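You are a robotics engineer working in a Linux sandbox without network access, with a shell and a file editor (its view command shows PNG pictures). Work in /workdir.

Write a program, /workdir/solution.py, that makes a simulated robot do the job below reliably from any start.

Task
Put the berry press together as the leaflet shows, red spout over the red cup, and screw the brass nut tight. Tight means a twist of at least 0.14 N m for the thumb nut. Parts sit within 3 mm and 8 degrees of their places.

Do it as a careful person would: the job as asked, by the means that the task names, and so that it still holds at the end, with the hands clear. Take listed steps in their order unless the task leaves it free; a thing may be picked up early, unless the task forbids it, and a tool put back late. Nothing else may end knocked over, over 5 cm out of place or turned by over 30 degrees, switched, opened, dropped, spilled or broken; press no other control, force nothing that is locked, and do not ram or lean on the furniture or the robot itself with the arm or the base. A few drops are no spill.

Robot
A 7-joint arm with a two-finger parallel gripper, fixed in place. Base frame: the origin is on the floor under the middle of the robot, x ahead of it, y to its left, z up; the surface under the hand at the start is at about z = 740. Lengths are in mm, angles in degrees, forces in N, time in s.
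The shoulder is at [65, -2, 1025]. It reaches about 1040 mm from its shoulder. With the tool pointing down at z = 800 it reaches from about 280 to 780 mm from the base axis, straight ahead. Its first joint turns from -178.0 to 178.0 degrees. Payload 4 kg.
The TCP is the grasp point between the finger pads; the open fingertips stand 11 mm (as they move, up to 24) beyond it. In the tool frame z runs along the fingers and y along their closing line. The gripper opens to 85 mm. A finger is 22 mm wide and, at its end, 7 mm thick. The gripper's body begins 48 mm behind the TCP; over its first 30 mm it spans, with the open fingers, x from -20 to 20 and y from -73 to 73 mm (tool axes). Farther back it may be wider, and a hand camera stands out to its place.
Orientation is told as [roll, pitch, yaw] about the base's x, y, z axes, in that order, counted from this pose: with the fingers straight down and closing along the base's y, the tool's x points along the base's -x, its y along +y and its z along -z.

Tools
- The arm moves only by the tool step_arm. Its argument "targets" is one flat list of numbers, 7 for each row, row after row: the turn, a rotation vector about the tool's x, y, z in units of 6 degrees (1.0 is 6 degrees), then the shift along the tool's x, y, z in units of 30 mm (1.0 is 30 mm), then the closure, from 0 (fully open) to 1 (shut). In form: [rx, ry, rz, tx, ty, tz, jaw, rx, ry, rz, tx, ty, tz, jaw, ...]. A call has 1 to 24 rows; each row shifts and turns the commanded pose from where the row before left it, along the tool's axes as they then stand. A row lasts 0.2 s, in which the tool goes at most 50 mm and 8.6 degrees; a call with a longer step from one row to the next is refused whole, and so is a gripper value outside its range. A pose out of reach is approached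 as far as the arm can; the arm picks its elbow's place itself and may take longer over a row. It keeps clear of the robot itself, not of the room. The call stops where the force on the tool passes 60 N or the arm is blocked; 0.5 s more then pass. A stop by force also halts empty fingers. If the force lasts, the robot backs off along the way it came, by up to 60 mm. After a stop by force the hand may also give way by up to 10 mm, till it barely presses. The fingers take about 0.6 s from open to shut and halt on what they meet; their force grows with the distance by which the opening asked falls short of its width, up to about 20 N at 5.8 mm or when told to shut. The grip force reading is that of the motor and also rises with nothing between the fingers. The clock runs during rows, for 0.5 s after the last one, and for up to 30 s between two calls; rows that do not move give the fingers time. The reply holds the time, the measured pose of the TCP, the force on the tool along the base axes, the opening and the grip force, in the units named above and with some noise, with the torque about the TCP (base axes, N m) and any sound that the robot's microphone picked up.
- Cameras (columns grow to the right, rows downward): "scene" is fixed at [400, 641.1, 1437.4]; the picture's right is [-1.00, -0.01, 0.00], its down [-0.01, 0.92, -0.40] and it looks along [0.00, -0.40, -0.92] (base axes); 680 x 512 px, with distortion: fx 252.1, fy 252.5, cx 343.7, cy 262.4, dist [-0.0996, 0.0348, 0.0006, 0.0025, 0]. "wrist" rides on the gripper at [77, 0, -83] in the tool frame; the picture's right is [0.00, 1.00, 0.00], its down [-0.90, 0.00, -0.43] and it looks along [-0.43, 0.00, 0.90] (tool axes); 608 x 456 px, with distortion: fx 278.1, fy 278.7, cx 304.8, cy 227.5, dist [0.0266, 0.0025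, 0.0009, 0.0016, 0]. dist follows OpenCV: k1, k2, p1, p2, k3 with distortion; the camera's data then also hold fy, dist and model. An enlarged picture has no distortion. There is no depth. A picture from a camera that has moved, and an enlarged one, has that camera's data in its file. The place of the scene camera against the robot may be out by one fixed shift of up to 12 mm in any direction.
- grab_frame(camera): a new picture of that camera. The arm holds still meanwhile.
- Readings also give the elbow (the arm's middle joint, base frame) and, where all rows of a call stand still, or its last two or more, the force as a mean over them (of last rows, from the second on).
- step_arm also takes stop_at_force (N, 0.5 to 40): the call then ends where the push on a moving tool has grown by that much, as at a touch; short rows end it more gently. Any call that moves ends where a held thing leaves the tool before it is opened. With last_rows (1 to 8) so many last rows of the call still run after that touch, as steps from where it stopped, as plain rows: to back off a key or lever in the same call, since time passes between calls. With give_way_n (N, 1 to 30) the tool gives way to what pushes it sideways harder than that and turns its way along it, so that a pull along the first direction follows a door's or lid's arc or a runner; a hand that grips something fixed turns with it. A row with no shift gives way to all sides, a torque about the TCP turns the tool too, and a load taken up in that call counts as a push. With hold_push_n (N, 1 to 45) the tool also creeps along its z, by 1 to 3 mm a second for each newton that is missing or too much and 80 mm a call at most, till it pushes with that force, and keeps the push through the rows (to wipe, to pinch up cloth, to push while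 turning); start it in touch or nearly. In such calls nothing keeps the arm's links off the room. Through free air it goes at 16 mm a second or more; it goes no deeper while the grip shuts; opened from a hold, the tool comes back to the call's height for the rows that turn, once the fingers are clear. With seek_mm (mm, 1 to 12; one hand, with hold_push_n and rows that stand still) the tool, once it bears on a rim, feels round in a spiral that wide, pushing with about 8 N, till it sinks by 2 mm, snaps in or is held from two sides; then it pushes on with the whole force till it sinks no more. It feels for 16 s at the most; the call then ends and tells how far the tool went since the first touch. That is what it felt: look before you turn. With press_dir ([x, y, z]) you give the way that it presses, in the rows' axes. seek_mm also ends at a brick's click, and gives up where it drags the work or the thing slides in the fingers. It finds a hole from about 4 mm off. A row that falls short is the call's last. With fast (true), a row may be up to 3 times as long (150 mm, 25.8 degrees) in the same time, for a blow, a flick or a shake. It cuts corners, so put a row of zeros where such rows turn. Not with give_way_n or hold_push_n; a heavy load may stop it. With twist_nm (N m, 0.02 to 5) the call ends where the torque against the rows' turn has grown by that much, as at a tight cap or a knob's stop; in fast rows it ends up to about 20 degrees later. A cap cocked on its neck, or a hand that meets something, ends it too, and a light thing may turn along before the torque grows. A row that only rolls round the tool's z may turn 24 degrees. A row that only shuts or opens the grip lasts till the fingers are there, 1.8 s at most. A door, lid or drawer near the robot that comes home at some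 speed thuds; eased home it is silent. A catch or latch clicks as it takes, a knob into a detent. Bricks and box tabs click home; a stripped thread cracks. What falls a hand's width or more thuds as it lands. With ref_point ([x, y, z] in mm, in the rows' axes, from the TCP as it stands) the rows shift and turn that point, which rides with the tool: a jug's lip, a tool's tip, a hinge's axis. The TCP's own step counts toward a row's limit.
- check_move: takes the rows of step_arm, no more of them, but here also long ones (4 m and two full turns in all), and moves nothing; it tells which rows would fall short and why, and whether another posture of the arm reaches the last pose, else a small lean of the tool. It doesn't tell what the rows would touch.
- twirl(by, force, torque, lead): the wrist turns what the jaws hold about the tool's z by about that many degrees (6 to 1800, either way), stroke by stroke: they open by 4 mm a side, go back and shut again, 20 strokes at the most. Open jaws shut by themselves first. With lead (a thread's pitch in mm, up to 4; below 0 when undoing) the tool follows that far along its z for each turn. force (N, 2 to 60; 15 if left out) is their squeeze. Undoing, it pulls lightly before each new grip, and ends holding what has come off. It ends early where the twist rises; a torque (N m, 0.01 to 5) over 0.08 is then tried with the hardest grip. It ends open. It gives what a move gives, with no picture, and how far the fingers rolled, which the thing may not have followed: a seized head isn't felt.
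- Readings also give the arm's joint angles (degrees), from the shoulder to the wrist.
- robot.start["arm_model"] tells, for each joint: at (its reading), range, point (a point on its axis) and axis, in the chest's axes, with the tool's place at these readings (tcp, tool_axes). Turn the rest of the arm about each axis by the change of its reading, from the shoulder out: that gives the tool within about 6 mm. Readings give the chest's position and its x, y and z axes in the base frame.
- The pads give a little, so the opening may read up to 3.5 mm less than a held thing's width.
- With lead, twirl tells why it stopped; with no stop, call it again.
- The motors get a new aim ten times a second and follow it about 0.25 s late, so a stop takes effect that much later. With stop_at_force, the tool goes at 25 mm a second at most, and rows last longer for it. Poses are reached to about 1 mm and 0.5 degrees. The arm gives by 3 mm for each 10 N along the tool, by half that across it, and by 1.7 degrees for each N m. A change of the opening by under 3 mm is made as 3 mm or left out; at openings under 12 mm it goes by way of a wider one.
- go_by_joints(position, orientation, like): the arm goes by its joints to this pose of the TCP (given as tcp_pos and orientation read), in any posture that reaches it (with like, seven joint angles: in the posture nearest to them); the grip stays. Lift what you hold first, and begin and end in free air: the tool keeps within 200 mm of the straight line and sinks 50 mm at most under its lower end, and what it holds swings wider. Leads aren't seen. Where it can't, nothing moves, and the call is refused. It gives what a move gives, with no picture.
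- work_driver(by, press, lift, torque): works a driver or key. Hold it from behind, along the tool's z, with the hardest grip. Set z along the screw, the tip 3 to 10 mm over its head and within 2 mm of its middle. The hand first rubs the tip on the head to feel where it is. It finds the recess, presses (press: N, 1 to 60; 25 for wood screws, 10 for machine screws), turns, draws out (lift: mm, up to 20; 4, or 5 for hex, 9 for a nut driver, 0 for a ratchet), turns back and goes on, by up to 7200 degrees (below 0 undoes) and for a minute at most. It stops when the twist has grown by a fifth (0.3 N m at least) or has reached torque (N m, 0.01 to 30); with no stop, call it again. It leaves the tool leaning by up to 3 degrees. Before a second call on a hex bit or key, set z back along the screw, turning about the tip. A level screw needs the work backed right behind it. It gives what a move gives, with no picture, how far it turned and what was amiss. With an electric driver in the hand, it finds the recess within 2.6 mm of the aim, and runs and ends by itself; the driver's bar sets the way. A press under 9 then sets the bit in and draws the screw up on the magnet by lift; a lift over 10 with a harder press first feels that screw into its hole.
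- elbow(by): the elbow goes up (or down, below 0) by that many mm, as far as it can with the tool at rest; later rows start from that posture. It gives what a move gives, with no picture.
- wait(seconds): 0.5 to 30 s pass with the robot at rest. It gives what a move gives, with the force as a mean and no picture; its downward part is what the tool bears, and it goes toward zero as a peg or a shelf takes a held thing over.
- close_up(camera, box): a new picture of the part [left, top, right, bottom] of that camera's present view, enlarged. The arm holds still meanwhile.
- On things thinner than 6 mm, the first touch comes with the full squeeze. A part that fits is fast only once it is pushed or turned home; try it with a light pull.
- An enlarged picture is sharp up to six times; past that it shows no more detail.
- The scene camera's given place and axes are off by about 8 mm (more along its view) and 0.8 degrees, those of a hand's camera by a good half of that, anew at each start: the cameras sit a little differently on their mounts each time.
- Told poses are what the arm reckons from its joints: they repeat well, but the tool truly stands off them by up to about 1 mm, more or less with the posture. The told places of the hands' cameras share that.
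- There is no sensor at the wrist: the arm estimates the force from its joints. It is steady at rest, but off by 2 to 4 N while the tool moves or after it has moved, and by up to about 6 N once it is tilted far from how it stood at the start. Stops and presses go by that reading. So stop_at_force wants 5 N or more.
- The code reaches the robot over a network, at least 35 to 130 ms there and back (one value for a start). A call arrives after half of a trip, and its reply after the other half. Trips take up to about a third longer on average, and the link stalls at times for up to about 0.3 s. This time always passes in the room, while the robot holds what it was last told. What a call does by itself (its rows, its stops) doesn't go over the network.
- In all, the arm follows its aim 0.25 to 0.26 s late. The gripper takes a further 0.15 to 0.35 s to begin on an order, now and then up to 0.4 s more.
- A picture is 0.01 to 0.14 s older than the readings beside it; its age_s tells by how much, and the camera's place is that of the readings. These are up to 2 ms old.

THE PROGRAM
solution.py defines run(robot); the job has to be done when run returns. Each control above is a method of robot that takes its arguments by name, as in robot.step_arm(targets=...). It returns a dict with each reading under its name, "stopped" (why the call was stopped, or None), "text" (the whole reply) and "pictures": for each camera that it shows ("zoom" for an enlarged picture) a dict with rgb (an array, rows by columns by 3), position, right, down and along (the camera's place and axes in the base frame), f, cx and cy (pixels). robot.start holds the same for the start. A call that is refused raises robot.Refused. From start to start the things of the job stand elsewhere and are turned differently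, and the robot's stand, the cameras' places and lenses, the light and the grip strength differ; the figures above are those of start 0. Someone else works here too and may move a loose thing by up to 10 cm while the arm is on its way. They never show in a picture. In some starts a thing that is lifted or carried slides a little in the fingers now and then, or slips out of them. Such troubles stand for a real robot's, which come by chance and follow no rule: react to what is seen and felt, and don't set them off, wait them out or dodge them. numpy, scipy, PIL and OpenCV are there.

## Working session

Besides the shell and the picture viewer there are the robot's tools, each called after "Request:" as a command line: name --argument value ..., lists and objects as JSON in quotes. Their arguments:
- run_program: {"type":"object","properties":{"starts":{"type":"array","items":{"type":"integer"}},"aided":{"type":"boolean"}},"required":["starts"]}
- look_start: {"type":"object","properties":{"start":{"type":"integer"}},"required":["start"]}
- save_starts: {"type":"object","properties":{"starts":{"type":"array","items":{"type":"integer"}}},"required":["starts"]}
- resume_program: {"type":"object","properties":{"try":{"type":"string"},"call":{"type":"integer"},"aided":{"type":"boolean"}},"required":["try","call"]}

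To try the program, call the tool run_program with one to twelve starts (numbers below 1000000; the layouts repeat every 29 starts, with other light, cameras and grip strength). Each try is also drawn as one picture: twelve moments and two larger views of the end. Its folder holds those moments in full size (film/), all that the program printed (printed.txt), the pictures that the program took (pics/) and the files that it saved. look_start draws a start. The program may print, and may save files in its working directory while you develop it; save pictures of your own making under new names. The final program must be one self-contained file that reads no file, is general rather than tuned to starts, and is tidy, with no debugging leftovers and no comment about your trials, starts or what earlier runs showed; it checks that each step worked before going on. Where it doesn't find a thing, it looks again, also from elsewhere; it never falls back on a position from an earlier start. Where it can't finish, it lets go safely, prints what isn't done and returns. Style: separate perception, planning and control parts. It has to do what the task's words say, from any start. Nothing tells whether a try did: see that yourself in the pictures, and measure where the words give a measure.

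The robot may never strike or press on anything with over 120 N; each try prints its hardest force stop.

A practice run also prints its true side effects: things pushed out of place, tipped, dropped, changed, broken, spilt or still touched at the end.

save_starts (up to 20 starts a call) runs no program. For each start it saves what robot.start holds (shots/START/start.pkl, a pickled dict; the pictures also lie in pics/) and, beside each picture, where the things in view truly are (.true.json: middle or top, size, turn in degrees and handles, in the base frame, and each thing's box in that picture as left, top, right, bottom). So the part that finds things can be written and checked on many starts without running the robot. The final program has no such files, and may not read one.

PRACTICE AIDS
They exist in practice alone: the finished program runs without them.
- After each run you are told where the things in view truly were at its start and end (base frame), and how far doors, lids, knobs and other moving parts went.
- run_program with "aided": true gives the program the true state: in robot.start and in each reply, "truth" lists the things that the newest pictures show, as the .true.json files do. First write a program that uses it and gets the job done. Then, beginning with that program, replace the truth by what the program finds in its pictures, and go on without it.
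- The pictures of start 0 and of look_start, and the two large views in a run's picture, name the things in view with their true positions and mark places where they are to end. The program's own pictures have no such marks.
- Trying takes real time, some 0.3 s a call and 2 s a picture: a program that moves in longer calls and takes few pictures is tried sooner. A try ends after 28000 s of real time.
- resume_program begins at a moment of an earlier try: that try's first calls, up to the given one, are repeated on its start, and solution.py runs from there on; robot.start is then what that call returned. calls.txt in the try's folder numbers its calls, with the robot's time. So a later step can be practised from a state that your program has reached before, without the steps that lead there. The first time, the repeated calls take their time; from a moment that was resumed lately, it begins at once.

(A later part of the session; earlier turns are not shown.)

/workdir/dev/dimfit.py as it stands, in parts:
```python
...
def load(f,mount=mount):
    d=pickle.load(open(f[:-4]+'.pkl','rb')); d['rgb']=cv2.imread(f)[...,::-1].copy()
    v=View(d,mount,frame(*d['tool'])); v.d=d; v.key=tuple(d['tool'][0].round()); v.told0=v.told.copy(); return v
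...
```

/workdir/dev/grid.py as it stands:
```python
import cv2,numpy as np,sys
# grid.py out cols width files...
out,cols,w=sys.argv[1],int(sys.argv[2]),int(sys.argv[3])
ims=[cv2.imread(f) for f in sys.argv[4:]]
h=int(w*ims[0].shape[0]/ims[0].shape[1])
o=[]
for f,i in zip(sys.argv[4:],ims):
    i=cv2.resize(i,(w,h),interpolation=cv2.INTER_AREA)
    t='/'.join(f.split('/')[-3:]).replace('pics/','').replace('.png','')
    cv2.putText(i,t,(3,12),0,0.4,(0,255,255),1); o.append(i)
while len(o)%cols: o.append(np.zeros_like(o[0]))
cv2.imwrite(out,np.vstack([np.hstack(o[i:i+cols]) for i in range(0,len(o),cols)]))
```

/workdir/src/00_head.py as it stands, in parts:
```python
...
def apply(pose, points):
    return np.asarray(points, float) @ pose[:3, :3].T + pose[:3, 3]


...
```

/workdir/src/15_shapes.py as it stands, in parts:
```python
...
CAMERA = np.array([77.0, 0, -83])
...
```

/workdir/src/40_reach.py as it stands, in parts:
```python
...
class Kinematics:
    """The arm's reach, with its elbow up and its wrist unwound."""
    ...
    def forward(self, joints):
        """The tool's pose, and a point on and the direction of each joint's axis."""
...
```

```bash
cd /workdir && cat runs/021_start0/log.txt | cut -c1-170 | head -150
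```

```text
[1]    go_by_joints (70 18 -7 77 2 85 104) -> (74 6 -0 97 0 52 0) (39.9 106.9) 5.9 
[9] detect foot 1 ['0.86(455 534)', '0.25(428 590)']
[20]    elbow (102 40 30 58 16 81 -84) -> (98 40 20 57 22 83 -88) (0.3 0.4) 1.2 
[29]    elbow (-0 38 -34 66 -15 77 86) -> (14 34 -6 67 -32 82 97) (0.3 0.0) 1.8 
[36]    elbow (43 42 38 48 -16 84 -38) -> (41 42 32 48 -11 84 -40) (0.2 0.1) 1.1 
[40]    elbow (38 -4 24 115 -14 41 30) -> (38 -4 24 115 -14 41 30) (0.1 0.0) 0.9 
[47]    elbow (67 4 -20 107 3 39 -2) -> (67 4 -20 107 3 39 -2) (0.1 0.0) 0.9 
[48] mount (1.06 0.17 -9.78 -0.13 0.07 -0.04)
[48] detect foot 8 ['0.84(457 532)', '0.26(409 571)', '0.25(506 490)']
[48] detect drying board 8 ['0.68(500 259)', '0.39(535 260)', '0.39(502 223)']
[48] detect pulp cup 8 ['0.83(252 440)', '0.57(146 830)', '0.51(82 910)']
[48] detect juice cup 8 ['0.74(422 171)', '0.26(530 625)', '0.24(680 509)']
[48] detect bowl 8 ['0.69(240 788)', '0.21(646 -47)', '0.19(459 227)']
[48] detect sieve 8 ['0.80(135 593)', '0.24(416 186)', '0.19(416 184)']
[48] detect auger 8 ['0.80(483 274)', '0.43(252 442)', '0.25(663 493)']
[48] detect hopper 8 ['0.81(627 327)', '0.15(408 343)', '0.11(704 -7)']
[48] detect crank 8 ['0.82(381 386)', '0.36(670 -26)', '0.23(205 985)']
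[48] detect nut 8 ['0.87(581 184)', '0.38(-101 846)', '0.34(-13 813)']
[83]    elbow (100 41 22 62 30 81 -95) -> (100 41 22 62 30 81 -95) (0.1 0.0) 0.9 
[84] o1 locate foot s0.84 c0.85 at(456.7 531.6 740.0) tilt 0.1 moved(-0.1 -0.5 -0.3)(-0.1 0.1 0.0) err(0.8 -0.1 -0.2) ttilt 0 dyaw 0.4
[95]    elbow (29 26 29 89 -46 98 133) -> (19 25 14 89 -42 94 129) (0.4 0.1) 1.4 
[96] o2 locate pulp cup s0.76 c0.64 at(252.0 439.5 738.3) tilt 1.0 moved(0.4 -0.3 -2.8)(-0.9 0.3 -0.0) err(0.2 -0.0 -1.7) ttilt 0 dyaw 169.0
[96] PLAN pulp cup c0.7 -36/19>-41/20 d0 S0 play10 seat(387.4 589.1 755.9)
[109] o3 pick_up pulp cup s0.89 c0.39 at(251.6 438.8 740.4) tilt 1.0 moved(-0.4 -0.7 0.0)(0.0 -0.0 -0.0) err(-0.2 -0.8 0.4) ttilt 0 dyaw 169.0
[111] o4 pick_up pulp cup s0.88 c0.30 at(251.8 439.3 740.4) tilt 1.0 moved(0.2 0.5 0.0)(0.0 -0.0 0.0) err(0.0 -0.2 0.4) ttilt 0 dyaw 169.0
[115]   shut 54.4
[118] o5 watch pulp cup s0.84 c0.22 at(251.8 440.9 788.8) tilt 1.2 moved(-0.2 1.0 -1.3)(0.7 -1.5 0.0) err(-0.8 0.1 -1.2) ttilt 0 dyaw 169.0
[121] o6 watch pulp cup s0.80 c0.25 at(388.0 589.4 796.0) tilt 0.2 moved(0.3 0.0 0.3)(0.1 -0.2 -0.0) err(-0.9 0.3 -1.0) ttilt 1 dyaw 168.2
[124] o7 watch pulp cup s0.82 c0.24 at(387.0 589.6 765.6) tilt 0.4 moved(-0.3 0.1 -0.1)(-0.1 0.2 -0.0) err(-0.9 -0.2 -0.4) ttilt 1 dyaw 168.2
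[126] o8 watch pulp cup s0.80 c0.22 at(387.1 588.2 755.4) tilt 0.4 moved(0.2 -0.0 -0.1)(0.1 0.0 -0.0) err(-0.8 0.4 -1.6) ttilt 1 dyaw 168.2
[140] o9 locate pulp cup s0.82 c0.72 at(388.2 588.3 753.9) tilt 1.0 moved(0.8 -0.7 -2.0)(-0.7 0.4 -0.0) err(0.5 -0.2 -2.1) ttilt 0 dyaw 169.3
[152] o10 locate juice cup s0.91 c0.98 at(422.1 169.3 738.4) tilt 0.7 moved(-0.0 -1.4 -1.6)(-0.7 -0.1 -0.0) err(0.0 -1.4 -1.6) ttilt 0 dyaw 15.0
[152] PLAN juice cup c0.8 -40/20>35/20 d0 S0 play10 seat(526.0 474.2 756.1)
[159] o11 pick_up juice cup s0.90 c0.98 at(421.8 169.9 740.3) tilt 0.7 moved(-0.2 0.6 0.0)(0.0 0.0 -0.0) err(-0.2 -0.7 0.3) ttilt 0 dyaw 15.0
[161] o12 pick_up juice cup s0.87 c0.98 at(421.9 169.6 740.3) tilt 0.7 moved(0.1 -0.3 0.0)(0.0 0.0 -0.0) err(-0.1 -1.1 0.3) ttilt 0 dyaw 15.0
[165]   shut 55.6
[168] o13 watch juice cup s0.91 c1.00 at(421.6 170.3 786.1) tilt 0.9 moved(-1.4 0.4 -4.6)(0.2 -0.6 0.0) err(-1.8 0.5 -3.9) ttilt 0 dyaw 15.0
[175]    elbow (24 52 -31 72 17 46 29) -> (32 49 -14 72 -2 44 41) (0.4 0.0) 1.6 
[177] o14 watch juice cup s0.92 c0.99 at(525.8 474.9 796.8) tilt 0.3 moved(-0.3 0.8 0.2)(0.3 0.0 0.0) err(-0.3 -2.2 -4.2) ttilt 1 dyaw 14.4
[180] o15 watch juice cup s0.92 c0.99 at(526.8 473.7 765.9) tilt 0.2 moved(0.1 0.0 0.4)(0.1 0.0 -0.0) err(-0.3 -2.2 -4.1) ttilt 1 dyaw 14.4
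[181] o16 watch juice cup s0.92 c0.99 at(526.8 473.8 755.2) tilt 0.2 moved(0.3 -0.1 -0.2)(-0.0 -0.1 -0.0) err(-0.2 -2.1 -3.8) ttilt 1 dyaw 14.4
[194]    elbow (-11 46 -36 59 -19 82 92) -> (-4 42 -18 59 -31 85 99) (0.5 0.0) 1.5 
[196] o17 locate juice cup s0.80 c0.99 at(525.5 473.8 754.6) tilt 0.9 moved(-0.5 -0.5 -1.5)(-0.8 0.0 -0.0) err(0.6 -0.7 -1.4) ttilt 0 dyaw 14.4
[205]    elbow (31 29 -27 86 -31 45 72) -> (40 27 -13 86 -41 49 79) (0.1 0.2) 1.3 
[206] o18 locate bowl s0.70 c0.96 at(240.4 787.2 740.9) tilt 0.2 moved(0.3 -0.9 0.9)(0.2 -0.1 0.1) err(1.0 -1.3 0.9) ttilt 0 dyaw 0.6
[206] PLAN bowl c2.5 29/40>-30/40 d0 S0 play9 seat(456.8 531.8 824.0)
[218] o19 pick_up bowl s0.90 c1.00 at(240.4 788.2 740.9) tilt 0.2 moved(-0.0 1.0 0.0)(-0.0 0.0 -0.1) err(0.9 -0.3 0.9) ttilt 0 dyaw 0.5
[220] o20 pick_up bowl s0.88 c1.00 at(240.8 788.5 740.9) tilt 0.2 moved(0.4 0.2 0.0)(-0.0 0.0 0.0) err(1.3 -0.1 0.9) ttilt 0 dyaw 0.5
[223]   shut 6.4
[225] o21 watch bowl s0.91 c1.00 at(239.1 788.5 790.8) tilt 0.9 moved(-0.7 0.6 -0.3)(-0.3 0.9 -1.2) err(1.2 0.2 0.8) ttilt 1 dyaw 0.4
[231]    elbow (97 24 38 92 20 41 -56) -> (87 22 23 92 30 44 -64) (0.9 0.2) 1.4 
[233] o22 sight rod s0.98 c1.00 at(455.9 531.3 740.0) tilt 0.1 moved(-0.8 -0.4 0.0)(-0.0 -0.0 -0.0) err(0.0 -0.5 -0.2) ttilt 0 dyaw 0.4
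[233] o23 watch bowl s0.92 c0.99 at(380.9 531.8 989.7) tilt 0.2 moved(-0.3 -0.2 0.3)(-0.0 0.0 -0.0) err(0.5 -0.8 0.7) ttilt 0 dyaw 0.3
[237] o24 watch bowl s0.92 c0.99 at(455.5 531.9 961.3) tilt 0.2 moved(0.4 0.6 -0.1)(0.0 -0.1 -0.1) err(0.2 -0.7 1.3) ttilt 1 dyaw 0.3
[238] o25 watch bowl s0.94 c0.99 at(455.7 530.7 947.5) tilt 0.2 moved(-0.6 -0.5 0.1)(-0.0 0.1 0.0) err(0.4 -0.8 0.5) ttilt 0 dyaw 0.3
[244] o26 watch bowl s0.92 c0.99 at(455.7 531.1 836.5) tilt 0.1 moved(0.1 0.2 0.3)(0.0 -0.0 0.0) err(0.3 -0.5 1.5) ttilt 0 dyaw 0.3
[245] o27 watch bowl s0.89 c0.99 at(456.4 531.8 825.1) tilt 0.3 moved(0.6 0.3 0.1)(0.3 -0.2 -0.1) err(0.9 -1.0 1.1) ttilt 0 dyaw 0.2
[250]    elbow (79 33 25 95 29 26 -62) -> (68 32 7 94 46 32 -76) (0.2 0.0) 1.5 
[256]    elbow (27 14 -32 100 14 37 -12) -> (27 14 -32 100 14 37 -12) (0.2 0.1) 0.9 
[261] o28 locate bowl s0.66 c0.96 at(456.4 532.7 824.1) tilt 0.7 moved(0.4 1.2 0.0)(0.4 -0.7 -0.3) err(0.6 -1.1 0.0) ttilt 0 dyaw 0.1
[271]    elbow (7 20 -65 102 -6 47 49) -> (30 12 -32 102 -25 50 66) (0.5 0.1) 2.0 
[281]    elbow (107 41 -43 71 63 104 -124) -> (107 41 -43 71 63 104 -124) (0.2 0.1) 0.9 
[282] o29 locate sieve s0.68 c1.00 at(134.8 592.3 738.2) tilt 0.3 moved(0.2 -0.2 -1.8)(0.2 -0.2 -0.0) err(0.7 -0.9 -1.8) ttilt 0 dyaw 71.0
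[282] PLAN sieve c8.2 26/40>-30/40 d8 S0 play9 seat(456.8 531.9 840.0)
[295]    elbow (30 54 -64 106 81 22 -32) -> (46 40 -32 106 -37 7 75) (0.6 0.0) 5.1 
[301]    elbow (46 40 -32 106 -37 7 74) -> (58 36 -13 107 -74 16 107) (0.3 0.0) 2.2 
[303] o30 pick_up sieve s0.76 c1.00 at(135.7 592.1 740.1) tilt 0.3 moved(0.8 -0.1 0.0)(-0.0 0.0 -0.0) err(1.5 -1.0 0.1) ttilt 0 dyaw 71.0
[305]    elbow (53 42 -21 108 -95 10 132) -> (58 41 -14 108 -95 15 130) (0.4 0.0) 1.1 
[306] o31 pick_up sieve s0.76 c1.00 at(135.5 592.4 740.1) tilt 0.3 moved(-0.1 0.3 0.0)(-0.0 0.0 -0.0) err(1.4 -0.7 0.1) ttilt 0 dyaw 71.0
[310]   shut 6.0
[312] o32 watch sieve s0.84 c0.97 at(134.9 591.6 791.7) tilt 0.7 moved(0.2 -0.2 1.1)(-0.7 0.6 -0.0) err(1.1 -1.1 0.7) ttilt 1 dyaw 72.0
[319] o33 sight rod s0.97 c1.00 at(456.0 530.8 740.0) tilt 0.1 moved(-0.7 -0.8 0.0)(0.0 0.0 0.0) err(0.1 -0.9 -0.2) ttilt 0 dyaw 0.4
[319] o34 watch sieve s0.83 c1.00 at(384.9 557.8 989.8) tilt 1.5 moved(-1.0 0.1 -0.1)(0.2 1.2 -0.0) err(-0.2 -1.1 0.7) ttilt 0 dyaw 71.4
[323] o35 watch sieve s0.85 c1.00 at(457.0 531.0 973.1) tilt 0.9 moved(0.2 0.1 0.0)(-0.0 -0.7 0.0) err(-0.6 -0.9 1.1) ttilt 2 dyaw 71.4
[324] o36 watch sieve s0.86 c1.00 at(455.4 531.9 960.3) tilt 1.1 moved(-0.9 0.6 0.2)(0.5 0.8 -0.0) err(-1.0 -1.3 0.3) ttilt 1 dyaw 71.4
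[337]    elbow (20 16 -43 99 -158 -39 162) -> (35 13 -23 99 -169 -37 171) (0.4 0.0) 1.5 
[342]   follow False  off(-57.2 31.2 -0.8) 25.6deg at (468 403 1059) F (1.6 0.1 1.0) w 85.2 (4 87 -141 86 -90 -102 175)  ['out of reach, approached as far as the arm can:
[342] MISHAP the arm stopped short: out of reach
[343]   follow True  off(-0.5 -1.2 -2.7) 0.5deg at (467 401 1087) F (-0.1 0.5 0.3) w 85.2 (6 84 -143 83 -90 -104 176)  []
[343]    go_by_joints (6 84 -143 83 -90 -104 176) -> (42 6 -3 98 0 51 0) (92.2 45.2) 10.8 
[360]    elbow (-1 46 -43 61 -15 76 86) -> (10 41 -15 62 -35 82 98) (0.6 0.1) 1.8 
[362] o37 locate sieve s0.77 c0.98 at(457.0 533.1 839.7) tilt 0.9 moved(0.9 2.0 -0.3)(1.0 -0.3 -0.0) err(0.9 -0.4 -0.3) ttilt 0 dyaw 68.3
[374] o38 locate auger s0.96 c0.57 at(483.8 273.5 748.8) tilt 0.2 moved(0.4 -0.7 -1.4)(-0.2 0.0 -0.0) err(0.8 -0.2 -3.2) ttilt 0 dyaw 42.0
[374] PLAN auger c2.1 -18/25>-3/25 d0 S0 play12 seat(456.8 531.9 844.0)
[383] o39 pick_up auger s0.97 c0.63 at(483.1 273.6 748.8) tilt 0.2 moved(-0.6 0.0 0.0)(0.0 -0.0 -0.0) err(0.1 -0.2 -3.2) ttilt 0 dyaw 42.0
[385] o40 pick_up auger s0.93 c0.57 at(482.9 273.8 748.8) tilt 0.2 moved(-0.2 0.2 0.0)(0.0 -0.0 -0.0) err(-0.1 0.0 -3.2) ttilt 0 dyaw 42.0
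[388]   shut 22.0
[390] o41 watch auger s0.95 c0.53 at(483.3 273.9 801.3) tilt 0.3 moved(0.4 0.4 2.4)(0.0 -0.2 0.0) err(0.2 -0.7 -0.7) ttilt 0 dyaw 42.0
[394]    elbow (34 28 -31 73 21 59 -16) -> (42 26 -18 74 12 58 -10) (0.4 0.1) 1.3 
[395] o42 sight rod s0.97 c1.00 at(456.2 531.1 740.0) tilt 0.1 moved(-0.5 -0.5 0.0)(0.0 0.0 -0.0) err(0.3 -0.6 -0.2) ttilt 0 dyaw 0.4
[395] o43 watch auger s0.96 c0.64 at(434.8 493.2 989.5) tilt 0.3 moved(0.0 -0.0 0.1)(-0.1 0.0 0.0) err(-0.1 -0.6 -0.5) ttilt 0 dyaw 41.5
[399] o44 watch auger s0.97 c0.60 at(456.5 531.5 973.7) tilt 0.2 moved(0.3 0.3 0.8)(0.1 -0.1 -0.0) err(-0.4 -0.3 -0.3) ttilt 0 dyaw 41.5
[400] o45 watch auger s0.96 c0.60 at(456.7 531.1 958.8) tilt 0.1 moved(-0.3 -0.1 -0.1)(0.1 0.0 -0.0) err(-0.3 -0.9 -0.2) ttilt 0 dyaw 41.5
[406]   follow False {'stop_at_force': 8.0} off(0.6 0.3 12.6) 0.4deg at (453 526 946) F (-0.5 1.6 -0.2) w 22.0 (45 37 -15 80 17 40 -15) stopped in row 12: the force on th
[418]    elbow (-4 51 -57 61 -2 74 78) -> (10 41 -19 62 -32 79 95) (0.8 0.1) 2.1 
[420] o46 locate auger s0.91 c0.45 at(457.1 531.5 841.5) tilt 0.2 moved(0.8 0.2 -2.5)(-0.1 -0.1 -0.0) err(1.0 -0.3 -2.5) ttilt 0 dyaw 41.4
[431]    elbow (92 44 43 62 16 82 -91) -> (85 42 25 61 27 85 -98) (0.9 0.3) 1.5 
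[433] o47 locate hopper s0.83 c0.91 at(627.1 326.5 738.5) tilt 0.9 moved(0.4 -0.3 -2.0)(0.0 -0.9 -0.0) err(0.0 -0.6 -1.2) ttilt 0 dyaw 90.0
[433] PLAN hopper c0.0 -25/37>-13/37 d0 S0 play9 seat(456.9 532.0 901.0)
[442] o48 pick_up hopper s0.79 c0.93 at(626.8 325.5 740.6) tilt 0.9 moved(-0.2 -0.9 0.0)(-0.0 0.0 0.0) err(-0.2 -1.5 0.9) ttilt 0 dyaw 90.0
[444] o49 pick_up hopper s0.78 c0.93 at(627.2 325.4 740.6) tilt 0.9 moved(0.3 -0.2 -0.0)(-0.0 0.0 -0.0) err(0.1 -1.7 0.9) ttilt 0 dyaw 90.0
[447]   shut 5.6
[449] o50 watch hopper s0.89 c0.92 at(626.5 326.6 791.3) tilt 2.0 moved(-0.8 1.2 0.8)(2.0 0.8 0.0) err(-0.3 -0.9 -0.4) ttilt 2 dyaw 90.0
[455] o51 sight rod s0.95 c1.00 at(456.4 530.9 740.0) tilt 0.1 moved(-0.3 -0.7 0.0)(0.0 0.0 0.0) err(0.5 -0.8 -0.2) ttilt 0 dyaw 0.4
[455] o52 watch hopper s0.87 c0.94 at(358.7 569.4 989.2) tilt 0.2 moved(-0.1 0.2 -0.2)(-0.0 -0.1 0.0) err(1.0 -0.5 -0.5) ttilt 0 dyaw 89.2
[460] o53 watch hopper s0.88 c0.91 at(457.1 531.8 944.0) tilt 0.3 moved(0.1 -0.2 -0.1)(-0.2 -0.1 0.0) err(0.3 -1.0 0.3) ttilt 0 dyaw 89.2
[462] o54 watch hopper s0.87 c0.91 at(457.0 532.0 929.7) tilt 0.4 moved(0.1 0.2 0.3)(-0.0 -0.0 0.0) err(1.1 -0.8 0.0) ttilt 0 dyaw 89.2
[463] o55 watch hopper s0.87 c0.88 at(457.3 531.4 914.0) tilt 0.4 moved(0.1 -0.0 0.0)(-0.1 -0.0 0.0) err(0.5 -0.4 0.3) ttilt 0 dyaw 89.2
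[465] o56 watch hopper s0.92 c0.84 at(457.0 531.7 901.0) tilt 0.2 moved(-0.3 -0.0 -0.4)(0.1 0.0 -0.0) err(0.2 -0.2 -0.7) ttilt 0 dyaw 89.2
[478]    elbow (100 41 30 63 26 76 -90) -> (96 40 20 63 32 78 -94) (0.6 0.1) 1.3 
[479] o57 locate hopper s0.86 c0.88 at(456.7 532.3 900.5) tilt 0.5 moved(0.1 1.0 -0.5)(0.3 -0.5 -0.0) err(0.7 0.3 -1.2) ttilt 0 dyaw 89.4
[487]    elbow (-2 51 -59 61 -1 72 75) -> (10 42 -23 62 -29 76 92) (0.3 0.0) 2.1 
[489] o58 locate_square auger's square s0.62 c0.37 at(459.1 534.2 838.8) tilt 0.2 moved(2.1 2.7 -2.7)(0.0 -0.0 -7.4) err(2.1 2.4 -5.2) ttilt 0 dyaw 34.0
[489] o59 locate_square auger's square s0.76 c0.93 at(456.6 532.5 840.8) tilt 0.2 moved(-0.4 1.0 -0.6)(-0.0 -0.0 34.0) err(-0.5 0.6 -3.2) ttilt 0 dyaw 0.3
[489] o60 locate_square auger's square s0.95 c0.96 at(457.1 531.1 843.2) tilt 0.2 moved(0.1 -0.4 1.7)(0.0 -0.0 18.6) err(0.0 -0.7 -0.8) ttilt 0 dyaw -0.1
[489] o61 locate_square auger's square s0.95 c0.96 at(457.0 531.1 843.2) tilt 0.2 moved(-0.0 -0.4 1.7)(0.0 -0.0 3.6) err(-0.1 -0.7 -0.8) ttilt 0 dyaw -0.1
[489] o62 locate_square auger's square s0.95 c0.96 at(456.9 531.1 843.2) tilt 0.2 moved(-0.1 -0.4 1.7)(0.0 -0.0 -11.4) err(-0.1 -0.7 -0.8) ttilt 0 dyaw -0.1
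[489] o63 locate_square auger's square s0.95 c0.96 at(456.8 531.1 843.2) tilt 0.2 moved(-0.3 -0.4 1.7)(0.0 -0.0 -26.4) err(-0.2 -0.7 -0.8) ttilt 0 dyaw -0.0
[506]    elbow (128 -64 78 89 23 83 66) -> (152 -27 156 88 -29 88 122) (0.3 0.1) 3.5 
[509] o64 locate crank s0.73 c0.77 at(381.5 385.8 737.6) tilt 1.4 moved(0.1 0.1 -2.4)(-0.9 -1.1 0.4) err(0.1 -0.5 -1.6) ttilt 0 dyaw 0.6
[509] PLAN crank c11.0 18/10>31/10 d0 S1 play10 seat(456.9 532.1 938.0)
[518]   follow False  off(9.1 -12.9 222.6) 3.2deg at (383 360 1060) F (1.6 2.1 -0.1) w 46.0 (175 -37 95 87 39 78 -10)  ['out of reach, approached as far as the arm can: r
[518] MISHAP the arm stopped short: out of reach
[519]   follow True  off(1.3 0.0 1.6) 0.6deg at (384 360 1092) F (-0.5 2.6 0.8) w 46.0 (175 -36 94 83 38 82 -9)  []
[519]    go_by_joints (175 -36 94 83 38 82 -9) -> (47 6 -1 98 0 52 0) (4.5 24.8) 6.5 
[535]    elbow (84 27 -36 91 47 100 -137) -> (84 27 -36 91 47 100 -137) (0.0 0.0) 0.9 
[536] o65 locate crank s0.85 c0.76 at(381.8 386.2 736.7) tilt 0.8 moved(0.2 0.4 -3.6)(1.6 1.2 -0.5) err(0.5 -0.6 -3.3) ttilt 0 dyaw 0.1
[536] PLAN crank c12.6 -74/10>31/10 d4 S1 play10 seat(456.9 532.1 938.0)
[542]    elbow (40 40 -28 95 36 52 -108) -> (55 37 -3 96 16 46 -92) (0.4 0.1) 1.7 
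[544] o66 pick_up crank s0.81 c0.71 at(381.8 386.5 741.1) tilt 0.8 moved(0.0 0.3 -0.0)(-0.0 0.0 -0.3) err(0.3 -0.2 1.1) ttilt 0 dyaw -0.1
[546] o67 pick_up crank s0.85 c0.64 at(381.9 386.5 741.1) tilt 0.8 moved(0.2 -0.0 -0.0)(-0.0 0.0 -0.1) err(0.4 -0.2 1.1) ttilt 0 dyaw -0.3
[550]   shut 26.0
[552] o68 watch crank s0.79 c0.52 at(381.8 386.4 788.8) tilt 1.0 moved(-0.1 0.4 -1.8)(-1.8 0.5 0.5) err(0.9 0.2 0.0) ttilt 0 dyaw 0.2
[558]    elbow (31 42 -38 56 19 79 22) -> (40 39 -16 57 4 78 31) (1.1 0.5) 1.6 
[560] o69 sight auger's square s0.99 c1.00 at(457.2 531.1 843.2) tilt 0.2 moved(0.1 0.0 -0.0)(-0.0 -0.0 -0.2) err(0.1 -0.7 -0.8) ttilt 0 dyaw -0.3
[560] o70 watch crank s0.82 c0.92 at(446.2 472.5 988.2) tilt 1.5 moved(0.3 -1.5 -1.8)(-1.0 -0.5 0.2) err(-0.5 -0.2 -0.7) ttilt 1 dyaw 1.1
[564] o71 watch crank s0.82 c0.90 at(457.0 532.1 957.9) tilt 0.3 moved(-0.1 -0.1 0.7)(0.3 0.3 -0.1) err(-0.5 -0.9 -0.8) ttilt 2 dyaw 0.3
[565] o72 watch crank s0.81 c0.90 at(457.5 531.7 942.7) tilt 0.7 moved(-0.2 0.0 -0.1)(-0.2 -0.1 0.1) err(-0.1 -0.5 -0.6) ttilt 1 dyaw 0.8
[577]    elbow (96 42 34 63 22 71 -83) -> (93 41 27 63 27 72 -86) (0.8 0.0) 1.1 
[578] o73 locate crank s0.86 c0.90 at(457.1 532.5 937.6) tilt 3.6 moved(0.1 0.4 -0.4)(0.4 3.6 -0.2) err(-0.0 -0.3 -1.6) ttilt 5 dyaw -0.5
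[588]    elbow (94 35 41 79 22 81 -103) -> (79 31 14 78 35 87 -114) (0.8 0.1) 1.7 
[590] o74 locate nut s0.89 c0.97 at(580.7 183.4 738.3) tilt 0.5 moved(-0.1 -0.5 -1.7)(-0.2 -0.5 0.0) err(-0.4 -0.6 -1.2) ttilt 0 dyaw -152.0
[590] PLAN nut c0.0 -4/8>-3/8 d0 S0 play10 seat(456.9 532.2 962.0)
[598] o75 pick_up nut s0.89 c0.97 at(580.6 183.8 740.1) tilt 0.5 moved(-0.1 0.4 0.0)(-0.0 0.0 -0.0) err(-0.5 -0.1 0.6) ttilt 0 dyaw -152.0
[600] o76 pick_up nut s0.94 c0.96 at(580.4 183.9 740.1) tilt 0.5 moved(-0.2 0.0 0.0)(-0.0 0.0 0.0) err(-0.7 -0.1 0.6) ttilt 0 dyaw -152.0
[603]   shut 30.0
[606] o77 watch nut s0.96 c0.91 at(580.8 184.4 791.0) tilt 1.0 moved(1.4 0.3 1.0)(0.8 -0.2 0.0) err(0.7 0.3 0.5) ttilt 0 dyaw -152.0
[611] o78 sight rod s0.95 c1.00 at(456.3 531.3 740.0) tilt 0.1 moved(-0.4 -0.3 0.0)(0.0 0.0 -0.0) err(0.4 -0.4 -0.2) ttilt 0 dyaw 0.4
[611] o79 watch nut s0.97 c0.88 at(426.5 480.2 989.4) tilt 1.0 moved(-0.1 -0.6 -0.3)(-0.7 -0.2 0.0) err(0.4 0.4 0.9) ttilt 1 dyaw -151.9
[614] o80 watch nut s0.99 c0.87 at(457.3 532.6 974.5) tilt 0.6 moved(0.5 0.8 0.4)(0.7 -0.5 -0.0) err(0.2 0.5 1.0) ttilt 1 dyaw -152.4
```

```bash
cd /workdir && ls runs/021_start7 | grep -v '^[ow][0-9]' ; ls runs/021_start7/film; grep -h "body" runs/021_start*/log.txt | cut -c1-520; python - <<'E'
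import pickle
s=pickle.load(open('/workdir/shots/0/start.pkl','rb'))
print(s['arm_model']); print(s.keys())
E
```

```text
calls.txt
film
film.png
log.txt
pics
printed.txt
solution.py
00_0s.png
01_28s.png
02_46s.png
03_103s.png
04_129s.png
05_168s.png
06_202s.png
07_252s.png
08_302s.png
09_378s.png
10_451s.png
11_540s.png
[536]   follow False  off(-229.3 78.3 -0.6) 104.8deg at (86 330 1060) F (-1.1 1.5 0.7) w 84.9 (38 24 -101 113 52 90 -122)  ["out of reach, approached as far as the arm can: row 5 (row 5: the arm would meet the robot's body; short by 11.0 mm and 5.0 degrees)"]
[555]   follow False  off(-228.3 78.0 0.6) 104.6deg at (87 330 1061) F (-1.4 1.3 0.6) w 84.9 (36 23 -100 113 51 88 -120)  ["out of reach, approached as far as the arm can: row 5 (row 5: the arm would meet the robot's body; short by 10.0 mm and 4.0 degrees)"]
[574]   follow False  off(-228.1 78.8 -0.2) 104.4deg at (87 330 1060) F (-0.5 0.8 -0.4) w 84.9 (36 23 -100 113 52 88 -120)  ["out of reach, approached as far as the arm can: row 5 (row 5: the arm would meet the robot's body; short by 10.0 mm and 4.0 degrees)"]
[592]   follow False  off(-229.8 78.0 -0.7) 104.8deg at (86 330 1060) F (-1.6 0.7 0.0) w 84.9 (37 22 -100 113 52 88 -121)  ["out of reach, approached as far as the arm can: row 5 (row 5: the arm would meet the robot's body; short by 11.0 mm and 5.0 degrees)"]
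[612]   follow False  off(-229.8 78.6 0.1) 104.9deg at (86 330 1061) F (-2.5 1.7 1.3) w 84.9 (37 22 -100 113 52 88 -121)  ["out of reach, approached as far as the arm can: row 5 (row 5: the arm would meet the robot's body; short by 11.0 mm and 5.0 degrees)"]
[631]   follow False  off(-229.8 77.8 -0.6) 105.0deg at (86 329 1060) F (-1.5 1.3 0.8) w 84.9 (37 22 -100 113 51 88 -120)  ["out of reach, approached as far as the arm can: row 5 (row 5: the arm would meet the robot's body; short by 11.0 mm and 5.0 degrees)"]
[650]   follow False  off(-229.9 78.4 -0.5) 104.7deg at (85 330 1060) F (-0.8 0.8 1.0) w 84.9 (37 23 -100 113 52 88 -121)  ["out of reach, approached as far as the arm can: row 5 (row 5: the arm would meet the robot's body; short by 11.0 mm and 5.0 degrees)"]
[358]   follow False  off(52.6 -29.2 0.6) 20.4deg at (259 325 1061) F (1.4 -2.4 -1.3) w 85.2 (108 93 164 106 119 -118 -171)  ["out of reach, approached as far as the arm can: row 23 (row 23: the arm would meet the robot's body; short by 14.0 mm and 5.0 degrees)"]
[389]   follow False  off(55.1 -31.4 0.3) 21.9deg at (261 323 1061) F (0.1 -1.2 -0.9) w 85.2 (-88 -11 -172 106 42 73 -107)  ["out of reach, approached as far as the arm can: row 22 (row 22: the arm would meet the robot's body; short by 7.0 mm and 2.0 degrees)"]
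[411]   follow False  off(56.1 -31.3 -0.2) 21.7deg at (262 323 1060) F (1.4 -0.9 -1.1) w 85.2 (-85 -11 -169 106 42 72 -107)  ["out of reach, approached as far as the arm can: row 22 (row 22: the arm would meet the robot's body; short by 7.0 mm and 2.0 degrees)"]
[434]   follow False  off(55.0 -32.3 -0.8) 21.6deg at (261 322 1060) F (2.5 -2.1 -1.1) w 85.2 (-86 -11 -170 107 42 72 -107)  ["out of reach, approached as far as the arm can: row 22 (row 22: the arm would meet the robot's body; short by 7.0 mm and 2.0 degrees)"]
[457]   follow False  off(55.4 -31.3 0.1) 21.5deg at (262 323 1061) F (2.1 -0.6 -0.4) w 85.2 (-88 -11 -173 106 42 73 -107)  ["out of reach, approached as far as the arm can: row 22 (row 22: the arm would meet the robot's body; short by 7.0 mm and 2.0 degrees)"]
[479]   follow False  off(55.3 -31.4 0.3) 21.5deg at (262 323 1061) F (1.4 -2.2 -0.5) w 85.2 (-84 -11 -168 106 41 72 -106)  ["out of reach, approached as far as the arm can: row 22 (row 22: the arm would meet the robot's body; short by 6.0 mm and 2.0 degrees)"]
[502]   follow False  off(55.5 -31.8 0.7) 22.1deg at (262 322 1061) F (1.7 -1.7 0.1) w 85.2 (-84 -11 -169 107 42 72 -106)  ["out of reach, approached as far as the arm can: row 22 (row 22: the arm would meet the robot's body; short by 7.0 mm and 2.0 degrees)"]
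[397]   follow False  off(36.3 -29.2 -0.2) 17.2deg at (308 272 1061) F (2.3 -1.1 0.9) w 85.0 (-87 -12 -161 107 40 73 -109)  ["out of reach, approached as far as the arm can: row 23 (row 23: the arm would meet the robot's body; short by 6.0 mm and 2.0 degrees)"]
[419]   follow False  off(35.5 -28.6 -0.1) 17.0deg at (308 272 1061) F (2.5 -1.2 0.7) w 85.0 (-86 -12 -160 107 40 73 -109)  ["out of reach, approached as far as the arm can: row 23 (row 23: the arm would meet the robot's body; short by 7.0 mm and 2.0 degrees)"]
[442]   follow False  off(36.1 -28.1 -0.8) 16.9deg at (308 273 1060) F (3.6 -1.0 -0.1) w 85.0 (-88 -12 -162 107 40 73 -109)  ["out of reach, approached as far as the arm can: row 23 (row 23: the arm would meet the robot's body; short by 6.0 mm and 2.0 degrees)"]
[464]   follow False  off(35.8 -28.1 -0.3) 17.3deg at (308 273 1061) F (2.6 -1.6 1.1) w 85.0 (-88 -12 -162 107 40 73 -109)  ["out of reach, approached as far as the arm can: row 23 (row 23: the arm would meet the robot's body; short by 6.0 mm and 2.0 degrees)"]
[487]   follow False  off(36.8 -27.7 -0.0) 17.1deg at (309 273 1061) F (2.8 -1.2 1.1) w 85.0 (-89 -12 -162 106 40 73 -109)  ["out of reach, approached as far as the arm can: row 23 (row 23: the arm would meet the robot's body; short by 6.0 mm and 2.0 degrees)"]
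[509]   follow False  off(35.1 -29.2 0.2) 17.3deg at (307 272 1061) F (2.1 -1.2 -0.9) w 85.0 (-86 -11 -160 107 40 73 -109)  ["out of reach, approached as far as the arm can: row 23 (row 23: the arm would meet the robot's body; short by 6.0 mm and 2.0 degrees)"]
[531]   follow False  off(35.4 -27.9 -0.5) 16.7deg at (308 273 1061) F (2.7 -1.6 0.0) w 85.0 (-88 -12 -162 107 40 73 -109)  ["out of reach, approached as far as the arm can: row 23 (row 23: the arm would meet the robot's body; short by 6.0 mm and 2.0 degrees)"]
{'at': [70.55, 20.25, -5.5, 89.37, 2.02, 70.46, 103.55], 'range': [[-175.0, 175.0], [-126.0, 126.0], [-175.0, 175.0], [2.0, 145.0], [-175.0, 175.0], [-117.0, 117.0], [-175.0, 175.0]], 'point': [[60.0, 0.0, -128.4], [65.1, -1.8, 0.0], [95.3, 64.7, 197.4], [113.4, 135.0, 395.0], [153.5, 327.5, 325.5], [176.8, 424.6, 290.1], [176.7, 424.6, 122.7]], 'axis': [[0.0, 0.0, 1.0], [-0.9429, 0.3331, 0.0], [-0.1153, -0.3264, -0.9382], [-0.9685, 0.2467, 0.0332], [-0.2219, -0.916, 0.3341], [-0.9719, 0.2354, -0.0001], [-0.0001, -0.0003, 1.0]], 'slides': [False, False, False, False, False, False, False], 'tcp': [176.7, 424.7, -19.4], 'tool_axes': [[-1.0, 0.0011, -0.0001], [0.0011, 1.0, 0.0003], [0.0001, 0.0003, -1.0]]}
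dict_keys(['stopped', 'text', 'time', 'tcp_pos', 'orientation', 'ft_force', 'wrist_torque', 'grip_width', 'gripper_force', 'joint angles', 'elbow', 'chest position', 'chest axes', 'pictures', 'arm_model'])
```

```bash
cd /workdir && cat dev/a.py; python dev/a.py 0 3 | cut -c1-200; cat dev/p1.py
```

```text
import json,glob,sys,pickle
for s in map(int,sys.argv[1:]):
    d={}
    for c in ('wrist','scene'):
        for t in json.load(open(f'shots/{s}/pics/000_{c}.true.json'))['things']: d[t['name']]=t
    st=pickle.load(open(f'shots/{s}/start.pkl','rb'))
    print('start',s,st['tcp_pos'],st['orientation'],st['joint angles'], 'cam',st['pictures']['scene']['position'],st['pictures']['scene']['f'],st['pictures']['wrist']['f'])
    o=[]
    for n,t in d.items():
        if 'size' not in t: o.append(str(t)); continue
        o.append(f"{n.replace('berry press ','')}{[int(x) for x in t['centre']]}y{int(t['yaw'])}"+(f" TILT{t['tilt']} {t['size']}" if t['tilt'] else '')+(f" z0={t['foot_top_z'][0]}" if t['foot_top_z'][0]!=740 else ''))
    print('   ',' '.join(o).replace(', ',','))
start 0 [176.9, 424.8, 1005.4] [0.0, 0.0, -0.1] [70.5, 20.3, -5.5, 89.4, 2.0, 70.5, 103.6] cam [ 400.   641.1 1437.4] 252.1 278.1
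    foot[456,532,854]y-40 pulp cup[252,440,769]y-169 juice cup[422,171,769]y-15 press bowl[239,788,773]y43 cone sieve[134,593,774]y-71 auger[483,274,806]y-42 z0=752.0 hopper[627,327,755]y-90 crank[365
start 3 [459.4, 25.5, 1060.1] [0.0, 0.0, 0.0] [-44.9, 43.0, -95.2, 87.8, 43.0, 95.1, 132.6] cam [  57.   491.6 1438.4] 252.1 278.1
    foot[476,496,854]y-51 pulp cup[133,539,769]y93 juice cup[470,152,769]y-120 press bowl[219,724,773]y54 cone sieve[63,633,774]y44 auger[359,258,794]y-124 hopper[655,338,755]y118 crank[256,436,762]y-
exec(open('/workdir/dev/sv.py').read())
for s in map(int,sys.argv[1:]):
    W,C=pickle.load(open(f'/workdir/dev/world{s}.pkl','rb')); K=Kinematics(pickle.load(open(f'/workdir/shots/{s}/start.pkl','rb')))
    w=World(740); w.poses={p:shift(z=max(0,740-apply(W[p.name],p.points)[:,2].min()))@W[p.name] for p in PARTS.values()}; L=apply(inverse(w.poses[FOOT]),C); w.clutter=C[(np.abs(L[:,0])>160)|(np.abs(L[:,1])>90)]; o=[]; t0=time.time()
    for p in PLACES:
        if p is CRANK: w.poses[SQUARE]=w.poses[AUGER]
        t=time.time(); pl=choose_plan(K,w,p,[])
        if pl is None: o.append(f'{p.name[:5]} NONE({time.time()-t:.0f}s)'); w.poses[p]=place_of(w,p); continue
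        f=lambda T:f"{wrap(bearing(T[:3,0])-K.bearing(T)):.0f}/{180-tilt(T):.0f}"
        o.append(f"{p.name[:5]} c{pl.cost:.0f} {f(w.poses[p]@inverse(pl.held))}>{f(pl.seat.pose@inverse(pl.held))}"+(f" d{pl.drop}" if pl.drop else '')+(f" S{pl.seat.cost:.0f}" if pl.seat.cost>.7 else '')+(' n' if pl.grip.play<7 else ''))
        w.poses[p]=pl.seat.pose if p is not BOWL else place_of(w,p)
    print(s,round(time.time()-t0),' | '.join(o),screwing_stance(K,w,apply(w.poses[FOOT],(0,0,233)))[1],flush=True)
```

View /workdir/runs/021_start7/film/11_540s.png

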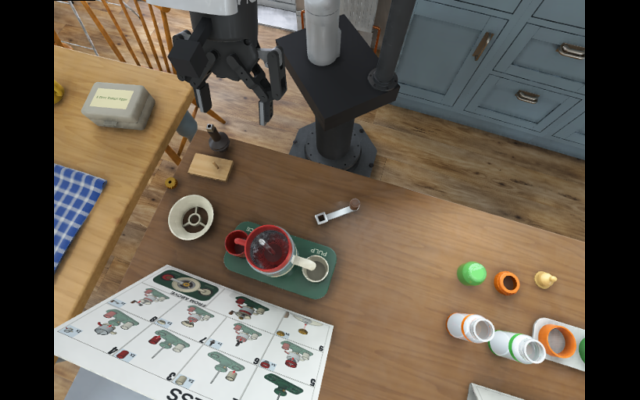

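```bash
cd /workdir && python dev/a.py 0 1 2 3 4 5 6 7 8 9 10 11 12 13 14 | grep -v '^start' | tr ' ' '\n' | grep -c . ; python - <<'E'
import json
for s in range(15):
    d={}
    for c in ('wrist','scene'):
        for t in json.load(open(f'/workdir/shots/{s}/pics/000_{c}.true.json'))['things']: d[t['name']]=t
    own={'berry press foot','pulp cup','juice cup','press bowl','cone sieve','auger','hopper','berry press crank','thumb nut'}
    print(s,[int(x) for x in d['berry press foot']['centre'][:2]],[(n,int(t['foot_top_z'][1]-740)) for n,t in d.items() if n not in own and 'foot_top_z' in t])
E
```

```text
290
0 [456, 532] [('green hood', 50), ('drying board', 47)]
1 [477, 535] [('drying board', 47)]
2 [399, 472] [('egg box', 51), ('drying board', 47)]
3 [476, 496] [('egg box', 51), ('drying board', 47)]
4 [746, 202] []
5 [341, 600] []
6 [504, 438] [('drying board', 47)]
7 [435, 513] [('drying board', 47)]
8 [489, 529] [('drying board', 47)]
9 [314, 489] [('drying board', 47), ('leaflet', 265)]
10 [405, 451] [('leaflet', 265), ('drying board', 47)]
11 [448, 603] []
12 [327, 601] [('green hood', 50)]
13 [307, 565] [('drying board', 47), ('leaflet', 265)]
14 [363, 503] [('green hood', 50), ('orange feeding bottle', 118), ('orange screw ring', 21)]
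```

```bash
cd /workdir && python dev/grid.py view/m.png 4 480 $(for s in 0 2 3 4 6 7 8 9; do echo shots/$s/pics/000_scene.png; done); python dev/a.py 0 1 2 3 4 5 6 7 8 9 10 11 12 13 14 | grep '^start' | cut -c1-160; grep -l body runs/021_start*/log.txt
```

```text
start 0 [176.9, 424.8, 1005.4] [0.0, 0.0, -0.1] [70.5, 20.3, -5.5, 89.4, 2.0, 70.5, 103.6] cam [ 400.   641.1 1437.4] 252.1 278.1
start 1 [295.9, 379.0, 1067.5] [0.1, 0.0, 0.0] [57.7, 18.7, -0.3, 79.7, 0.1, 81.5, 122.0] cam [  62.7  644.  1280.4] 319.1 278.1
start 2 [459.5, -13.0, 1061.7] [0.0, 0.0, 0.0] [125.4, -44.8, 79.1, 90.8, 44.2, 97.1, 136.2] cam [  53.8  637.6 1439.7] 267.7 278.1
start 3 [459.4, 25.5, 1060.1] [0.0, 0.0, 0.0] [-44.9, 43.0, -95.2, 87.8, 43.0, 95.1, 132.6] cam [  57.   491.6 1438.4] 252.1 278.1
start 4 [344.4, 304.5, 1056.8] [0.0, 0.0, 0.0] [46.6, 15.0, -0.3, 86.9, 0.1, 78.1, 133.1] cam [  59.4 -484.9 1444.3] 292.8 278.1
start 5 [136.2, 438.5, 1039.2] [0.0, 0.0, -0.1] [80.4, 19.3, 0.7, 84.2, -0.3, 76.5, 100.2] cam [ 393.8  503.5 1436.7] 273.2 278.1
start 6 [351.0, 296.4, 1103.8] [0.1, 0.0, -0.1] [44.4, 14.0, -1.2, 79.6, 0.2, 86.4, 134.3] cam [ 223.9  642.1 1437.9] 287.3 278.1
start 7 [361.3, 282.9, 1035.8] [0.0, -0.1, 0.0] [37.0, 15.5, -7.9, 90.3, 2.2, 74.2, 134.8] cam [ 396.8  643.4 1436.8] 371.8 278.1
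start 8 [363.7, 245.2, 1078.4] [0.0, 0.0, 0.0] [25.0, 11.8, -17.2, 87.8, 3.5, 80.9, 137.5] cam [ 397.8  499.3 1435.6] 325.8 278.1
start 9 [267.4, 374.3, 1027.9] [0.1, 0.0, 0.0] [59.2, 17.5, -2.3, 88.9, 0.7, 73.5, 118.5] cam [ 390.4  641.4 1440.1] 348.8 278.1
start 10 [223.5, 402.1, 1033.6] [0.0, 0.0, 0.0] [65.7, 18.1, -2.8, 87.0, 0.9, 74.9, 111.4] cam [ 218.7  644.  1436.4] 365.9 278.1
start 11 [104.9, 361.3, 1094.4] [0.0, 0.0, 0.0] [80.0, 7.2, -3.2, 89.8, 0.4, 83.0, 96.9] cam [ 394.1  495.2 1436.8] 264.6 278.1
start 12 [-20.5, 459.2, 1031.8] [0.0, 0.0, 0.0] [95.1, 22.7, -7.1, 80.7, 2.8, 76.7, 77.7] cam [ 218.   646.8 1435.9] 318.3 278.1
start 13 [240.1, 392.5, 1010.6] [0.0, 0.0, 0.0] [64.1, 18.7, -1.5, 90.5, 0.5, 70.8, 114.3] cam [  59.9  653.7 1438.1] 264.1 278.1
start 14 [8.7, 458.8, 1038.1] [-0.1, -0.1, 0.1] [94.9, 21.7, -2.1, 80.8, 0.9, 77.5, 83.1] cam [ 218.2  499.1 1435.6] 354.9 278.1
runs/021_start2/log.txt
runs/021_start6/log.txt
runs/021_start7/log.txt
```

View /workdir/view/m.png

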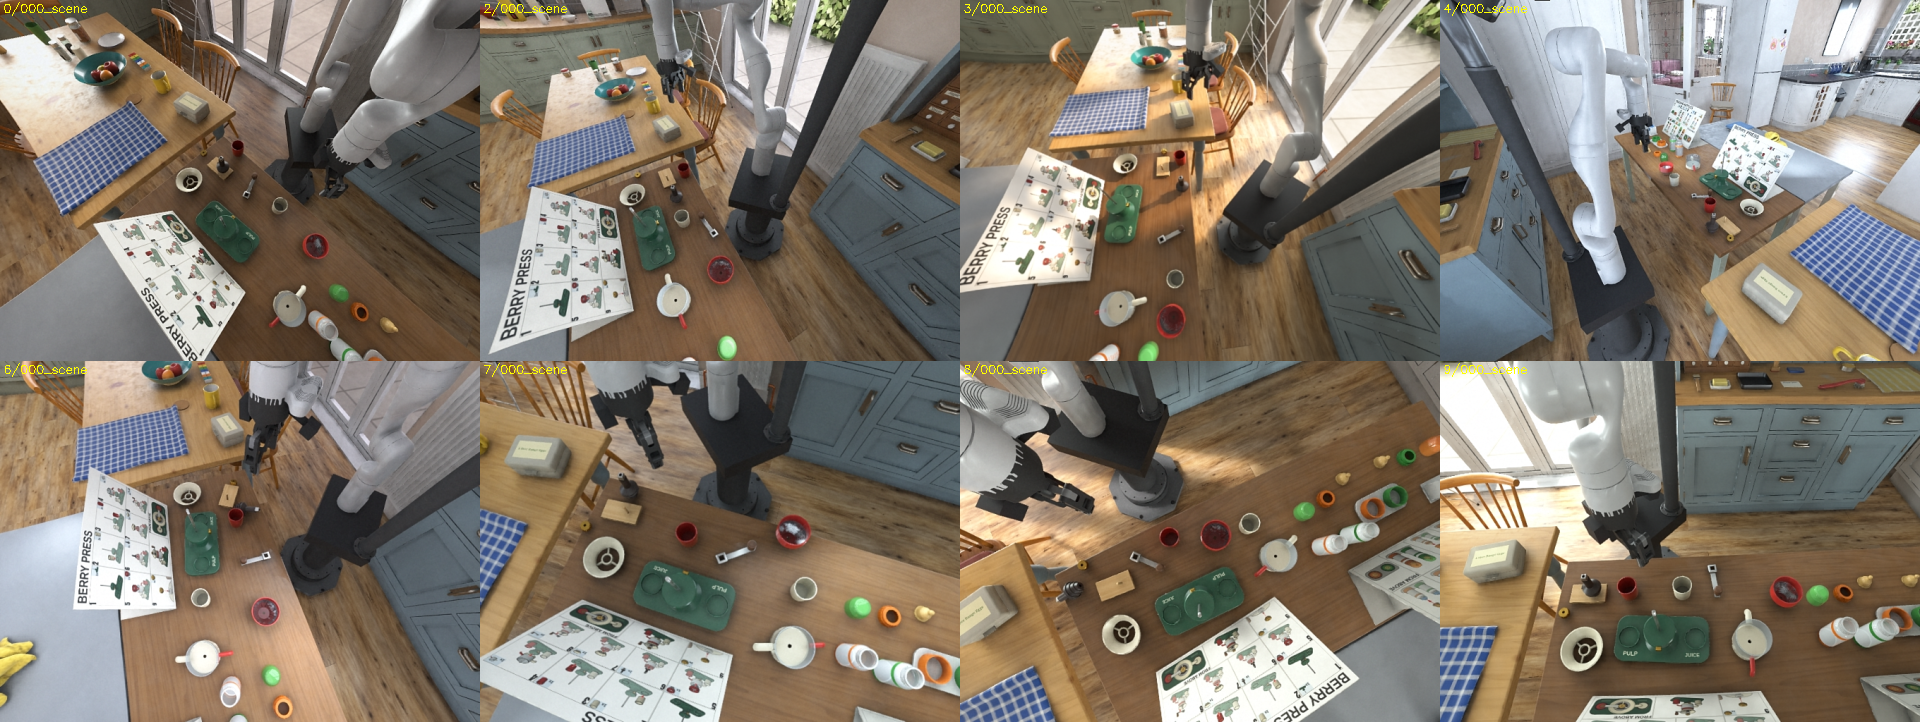

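```bash
cd /workdir && cat > dev/m1.py <<'E'
exec(open('/workdir/dev/sv.py').read())
np.set_printoptions(precision=0,suppress=True)
K=Kinematics(pickle.load(open('/workdir/shots/0/start.pkl','rb')))
for j in [(38,24,-101,113,52,90,-122),(108,93,164,106,119,-118,-171),(-88,-11,-172,106,42,73,-107),(-87,-12,-161,107,40,73,-109)]:
    T,P,A=K.forward(np.array(j,float)); print(j,'elbow',P[3],'wrist',P[5],'tcp',T[:3,3],'cam',apply(T,CAMERA))
# mast foot from scene pictures
for s,px in ((0,None),):
    pass
E
python dev/m1.py; python - <<'E'
import cv2
im=cv2.imread('/workdir/shots/4/pics/000_scene.png'); im2=cv2.imread('/workdir/shots/7/pics/000_scene.png')
cv2.imwrite('/workdir/view/m.png',cv2.hconcat([im,im2]))
E
```

```text
(38, 24, -101, 113, 52, 90, -122) elbow [ 198.   91. 1412.] wrist [ -60.  249. 1325.] tcp [  83.  326. 1061.] cam [ 102.  338. 1172.]
(108, 93, 164, 106, 119, -118, -171) elbow [ -53.  405. 1001.] wrist [  54.  364. 1294.] tcp [ 257.  325. 1064.] cam [ 260.  330. 1177.]
(-88, -11, -172, 106, 42, 73, -107) elbow [  39.   80. 1438.] wrist [  65.  360. 1295.] tcp [ 266.  319. 1063.] cam [ 270.  325. 1176.]
(-87, -12, -161, 107, 40, 73, -109) elbow [  38.   88. 1436.] wrist [ 116.  354. 1286.] tcp [ 306.  271. 1057.] cam [ 310.  276. 1170.]
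```

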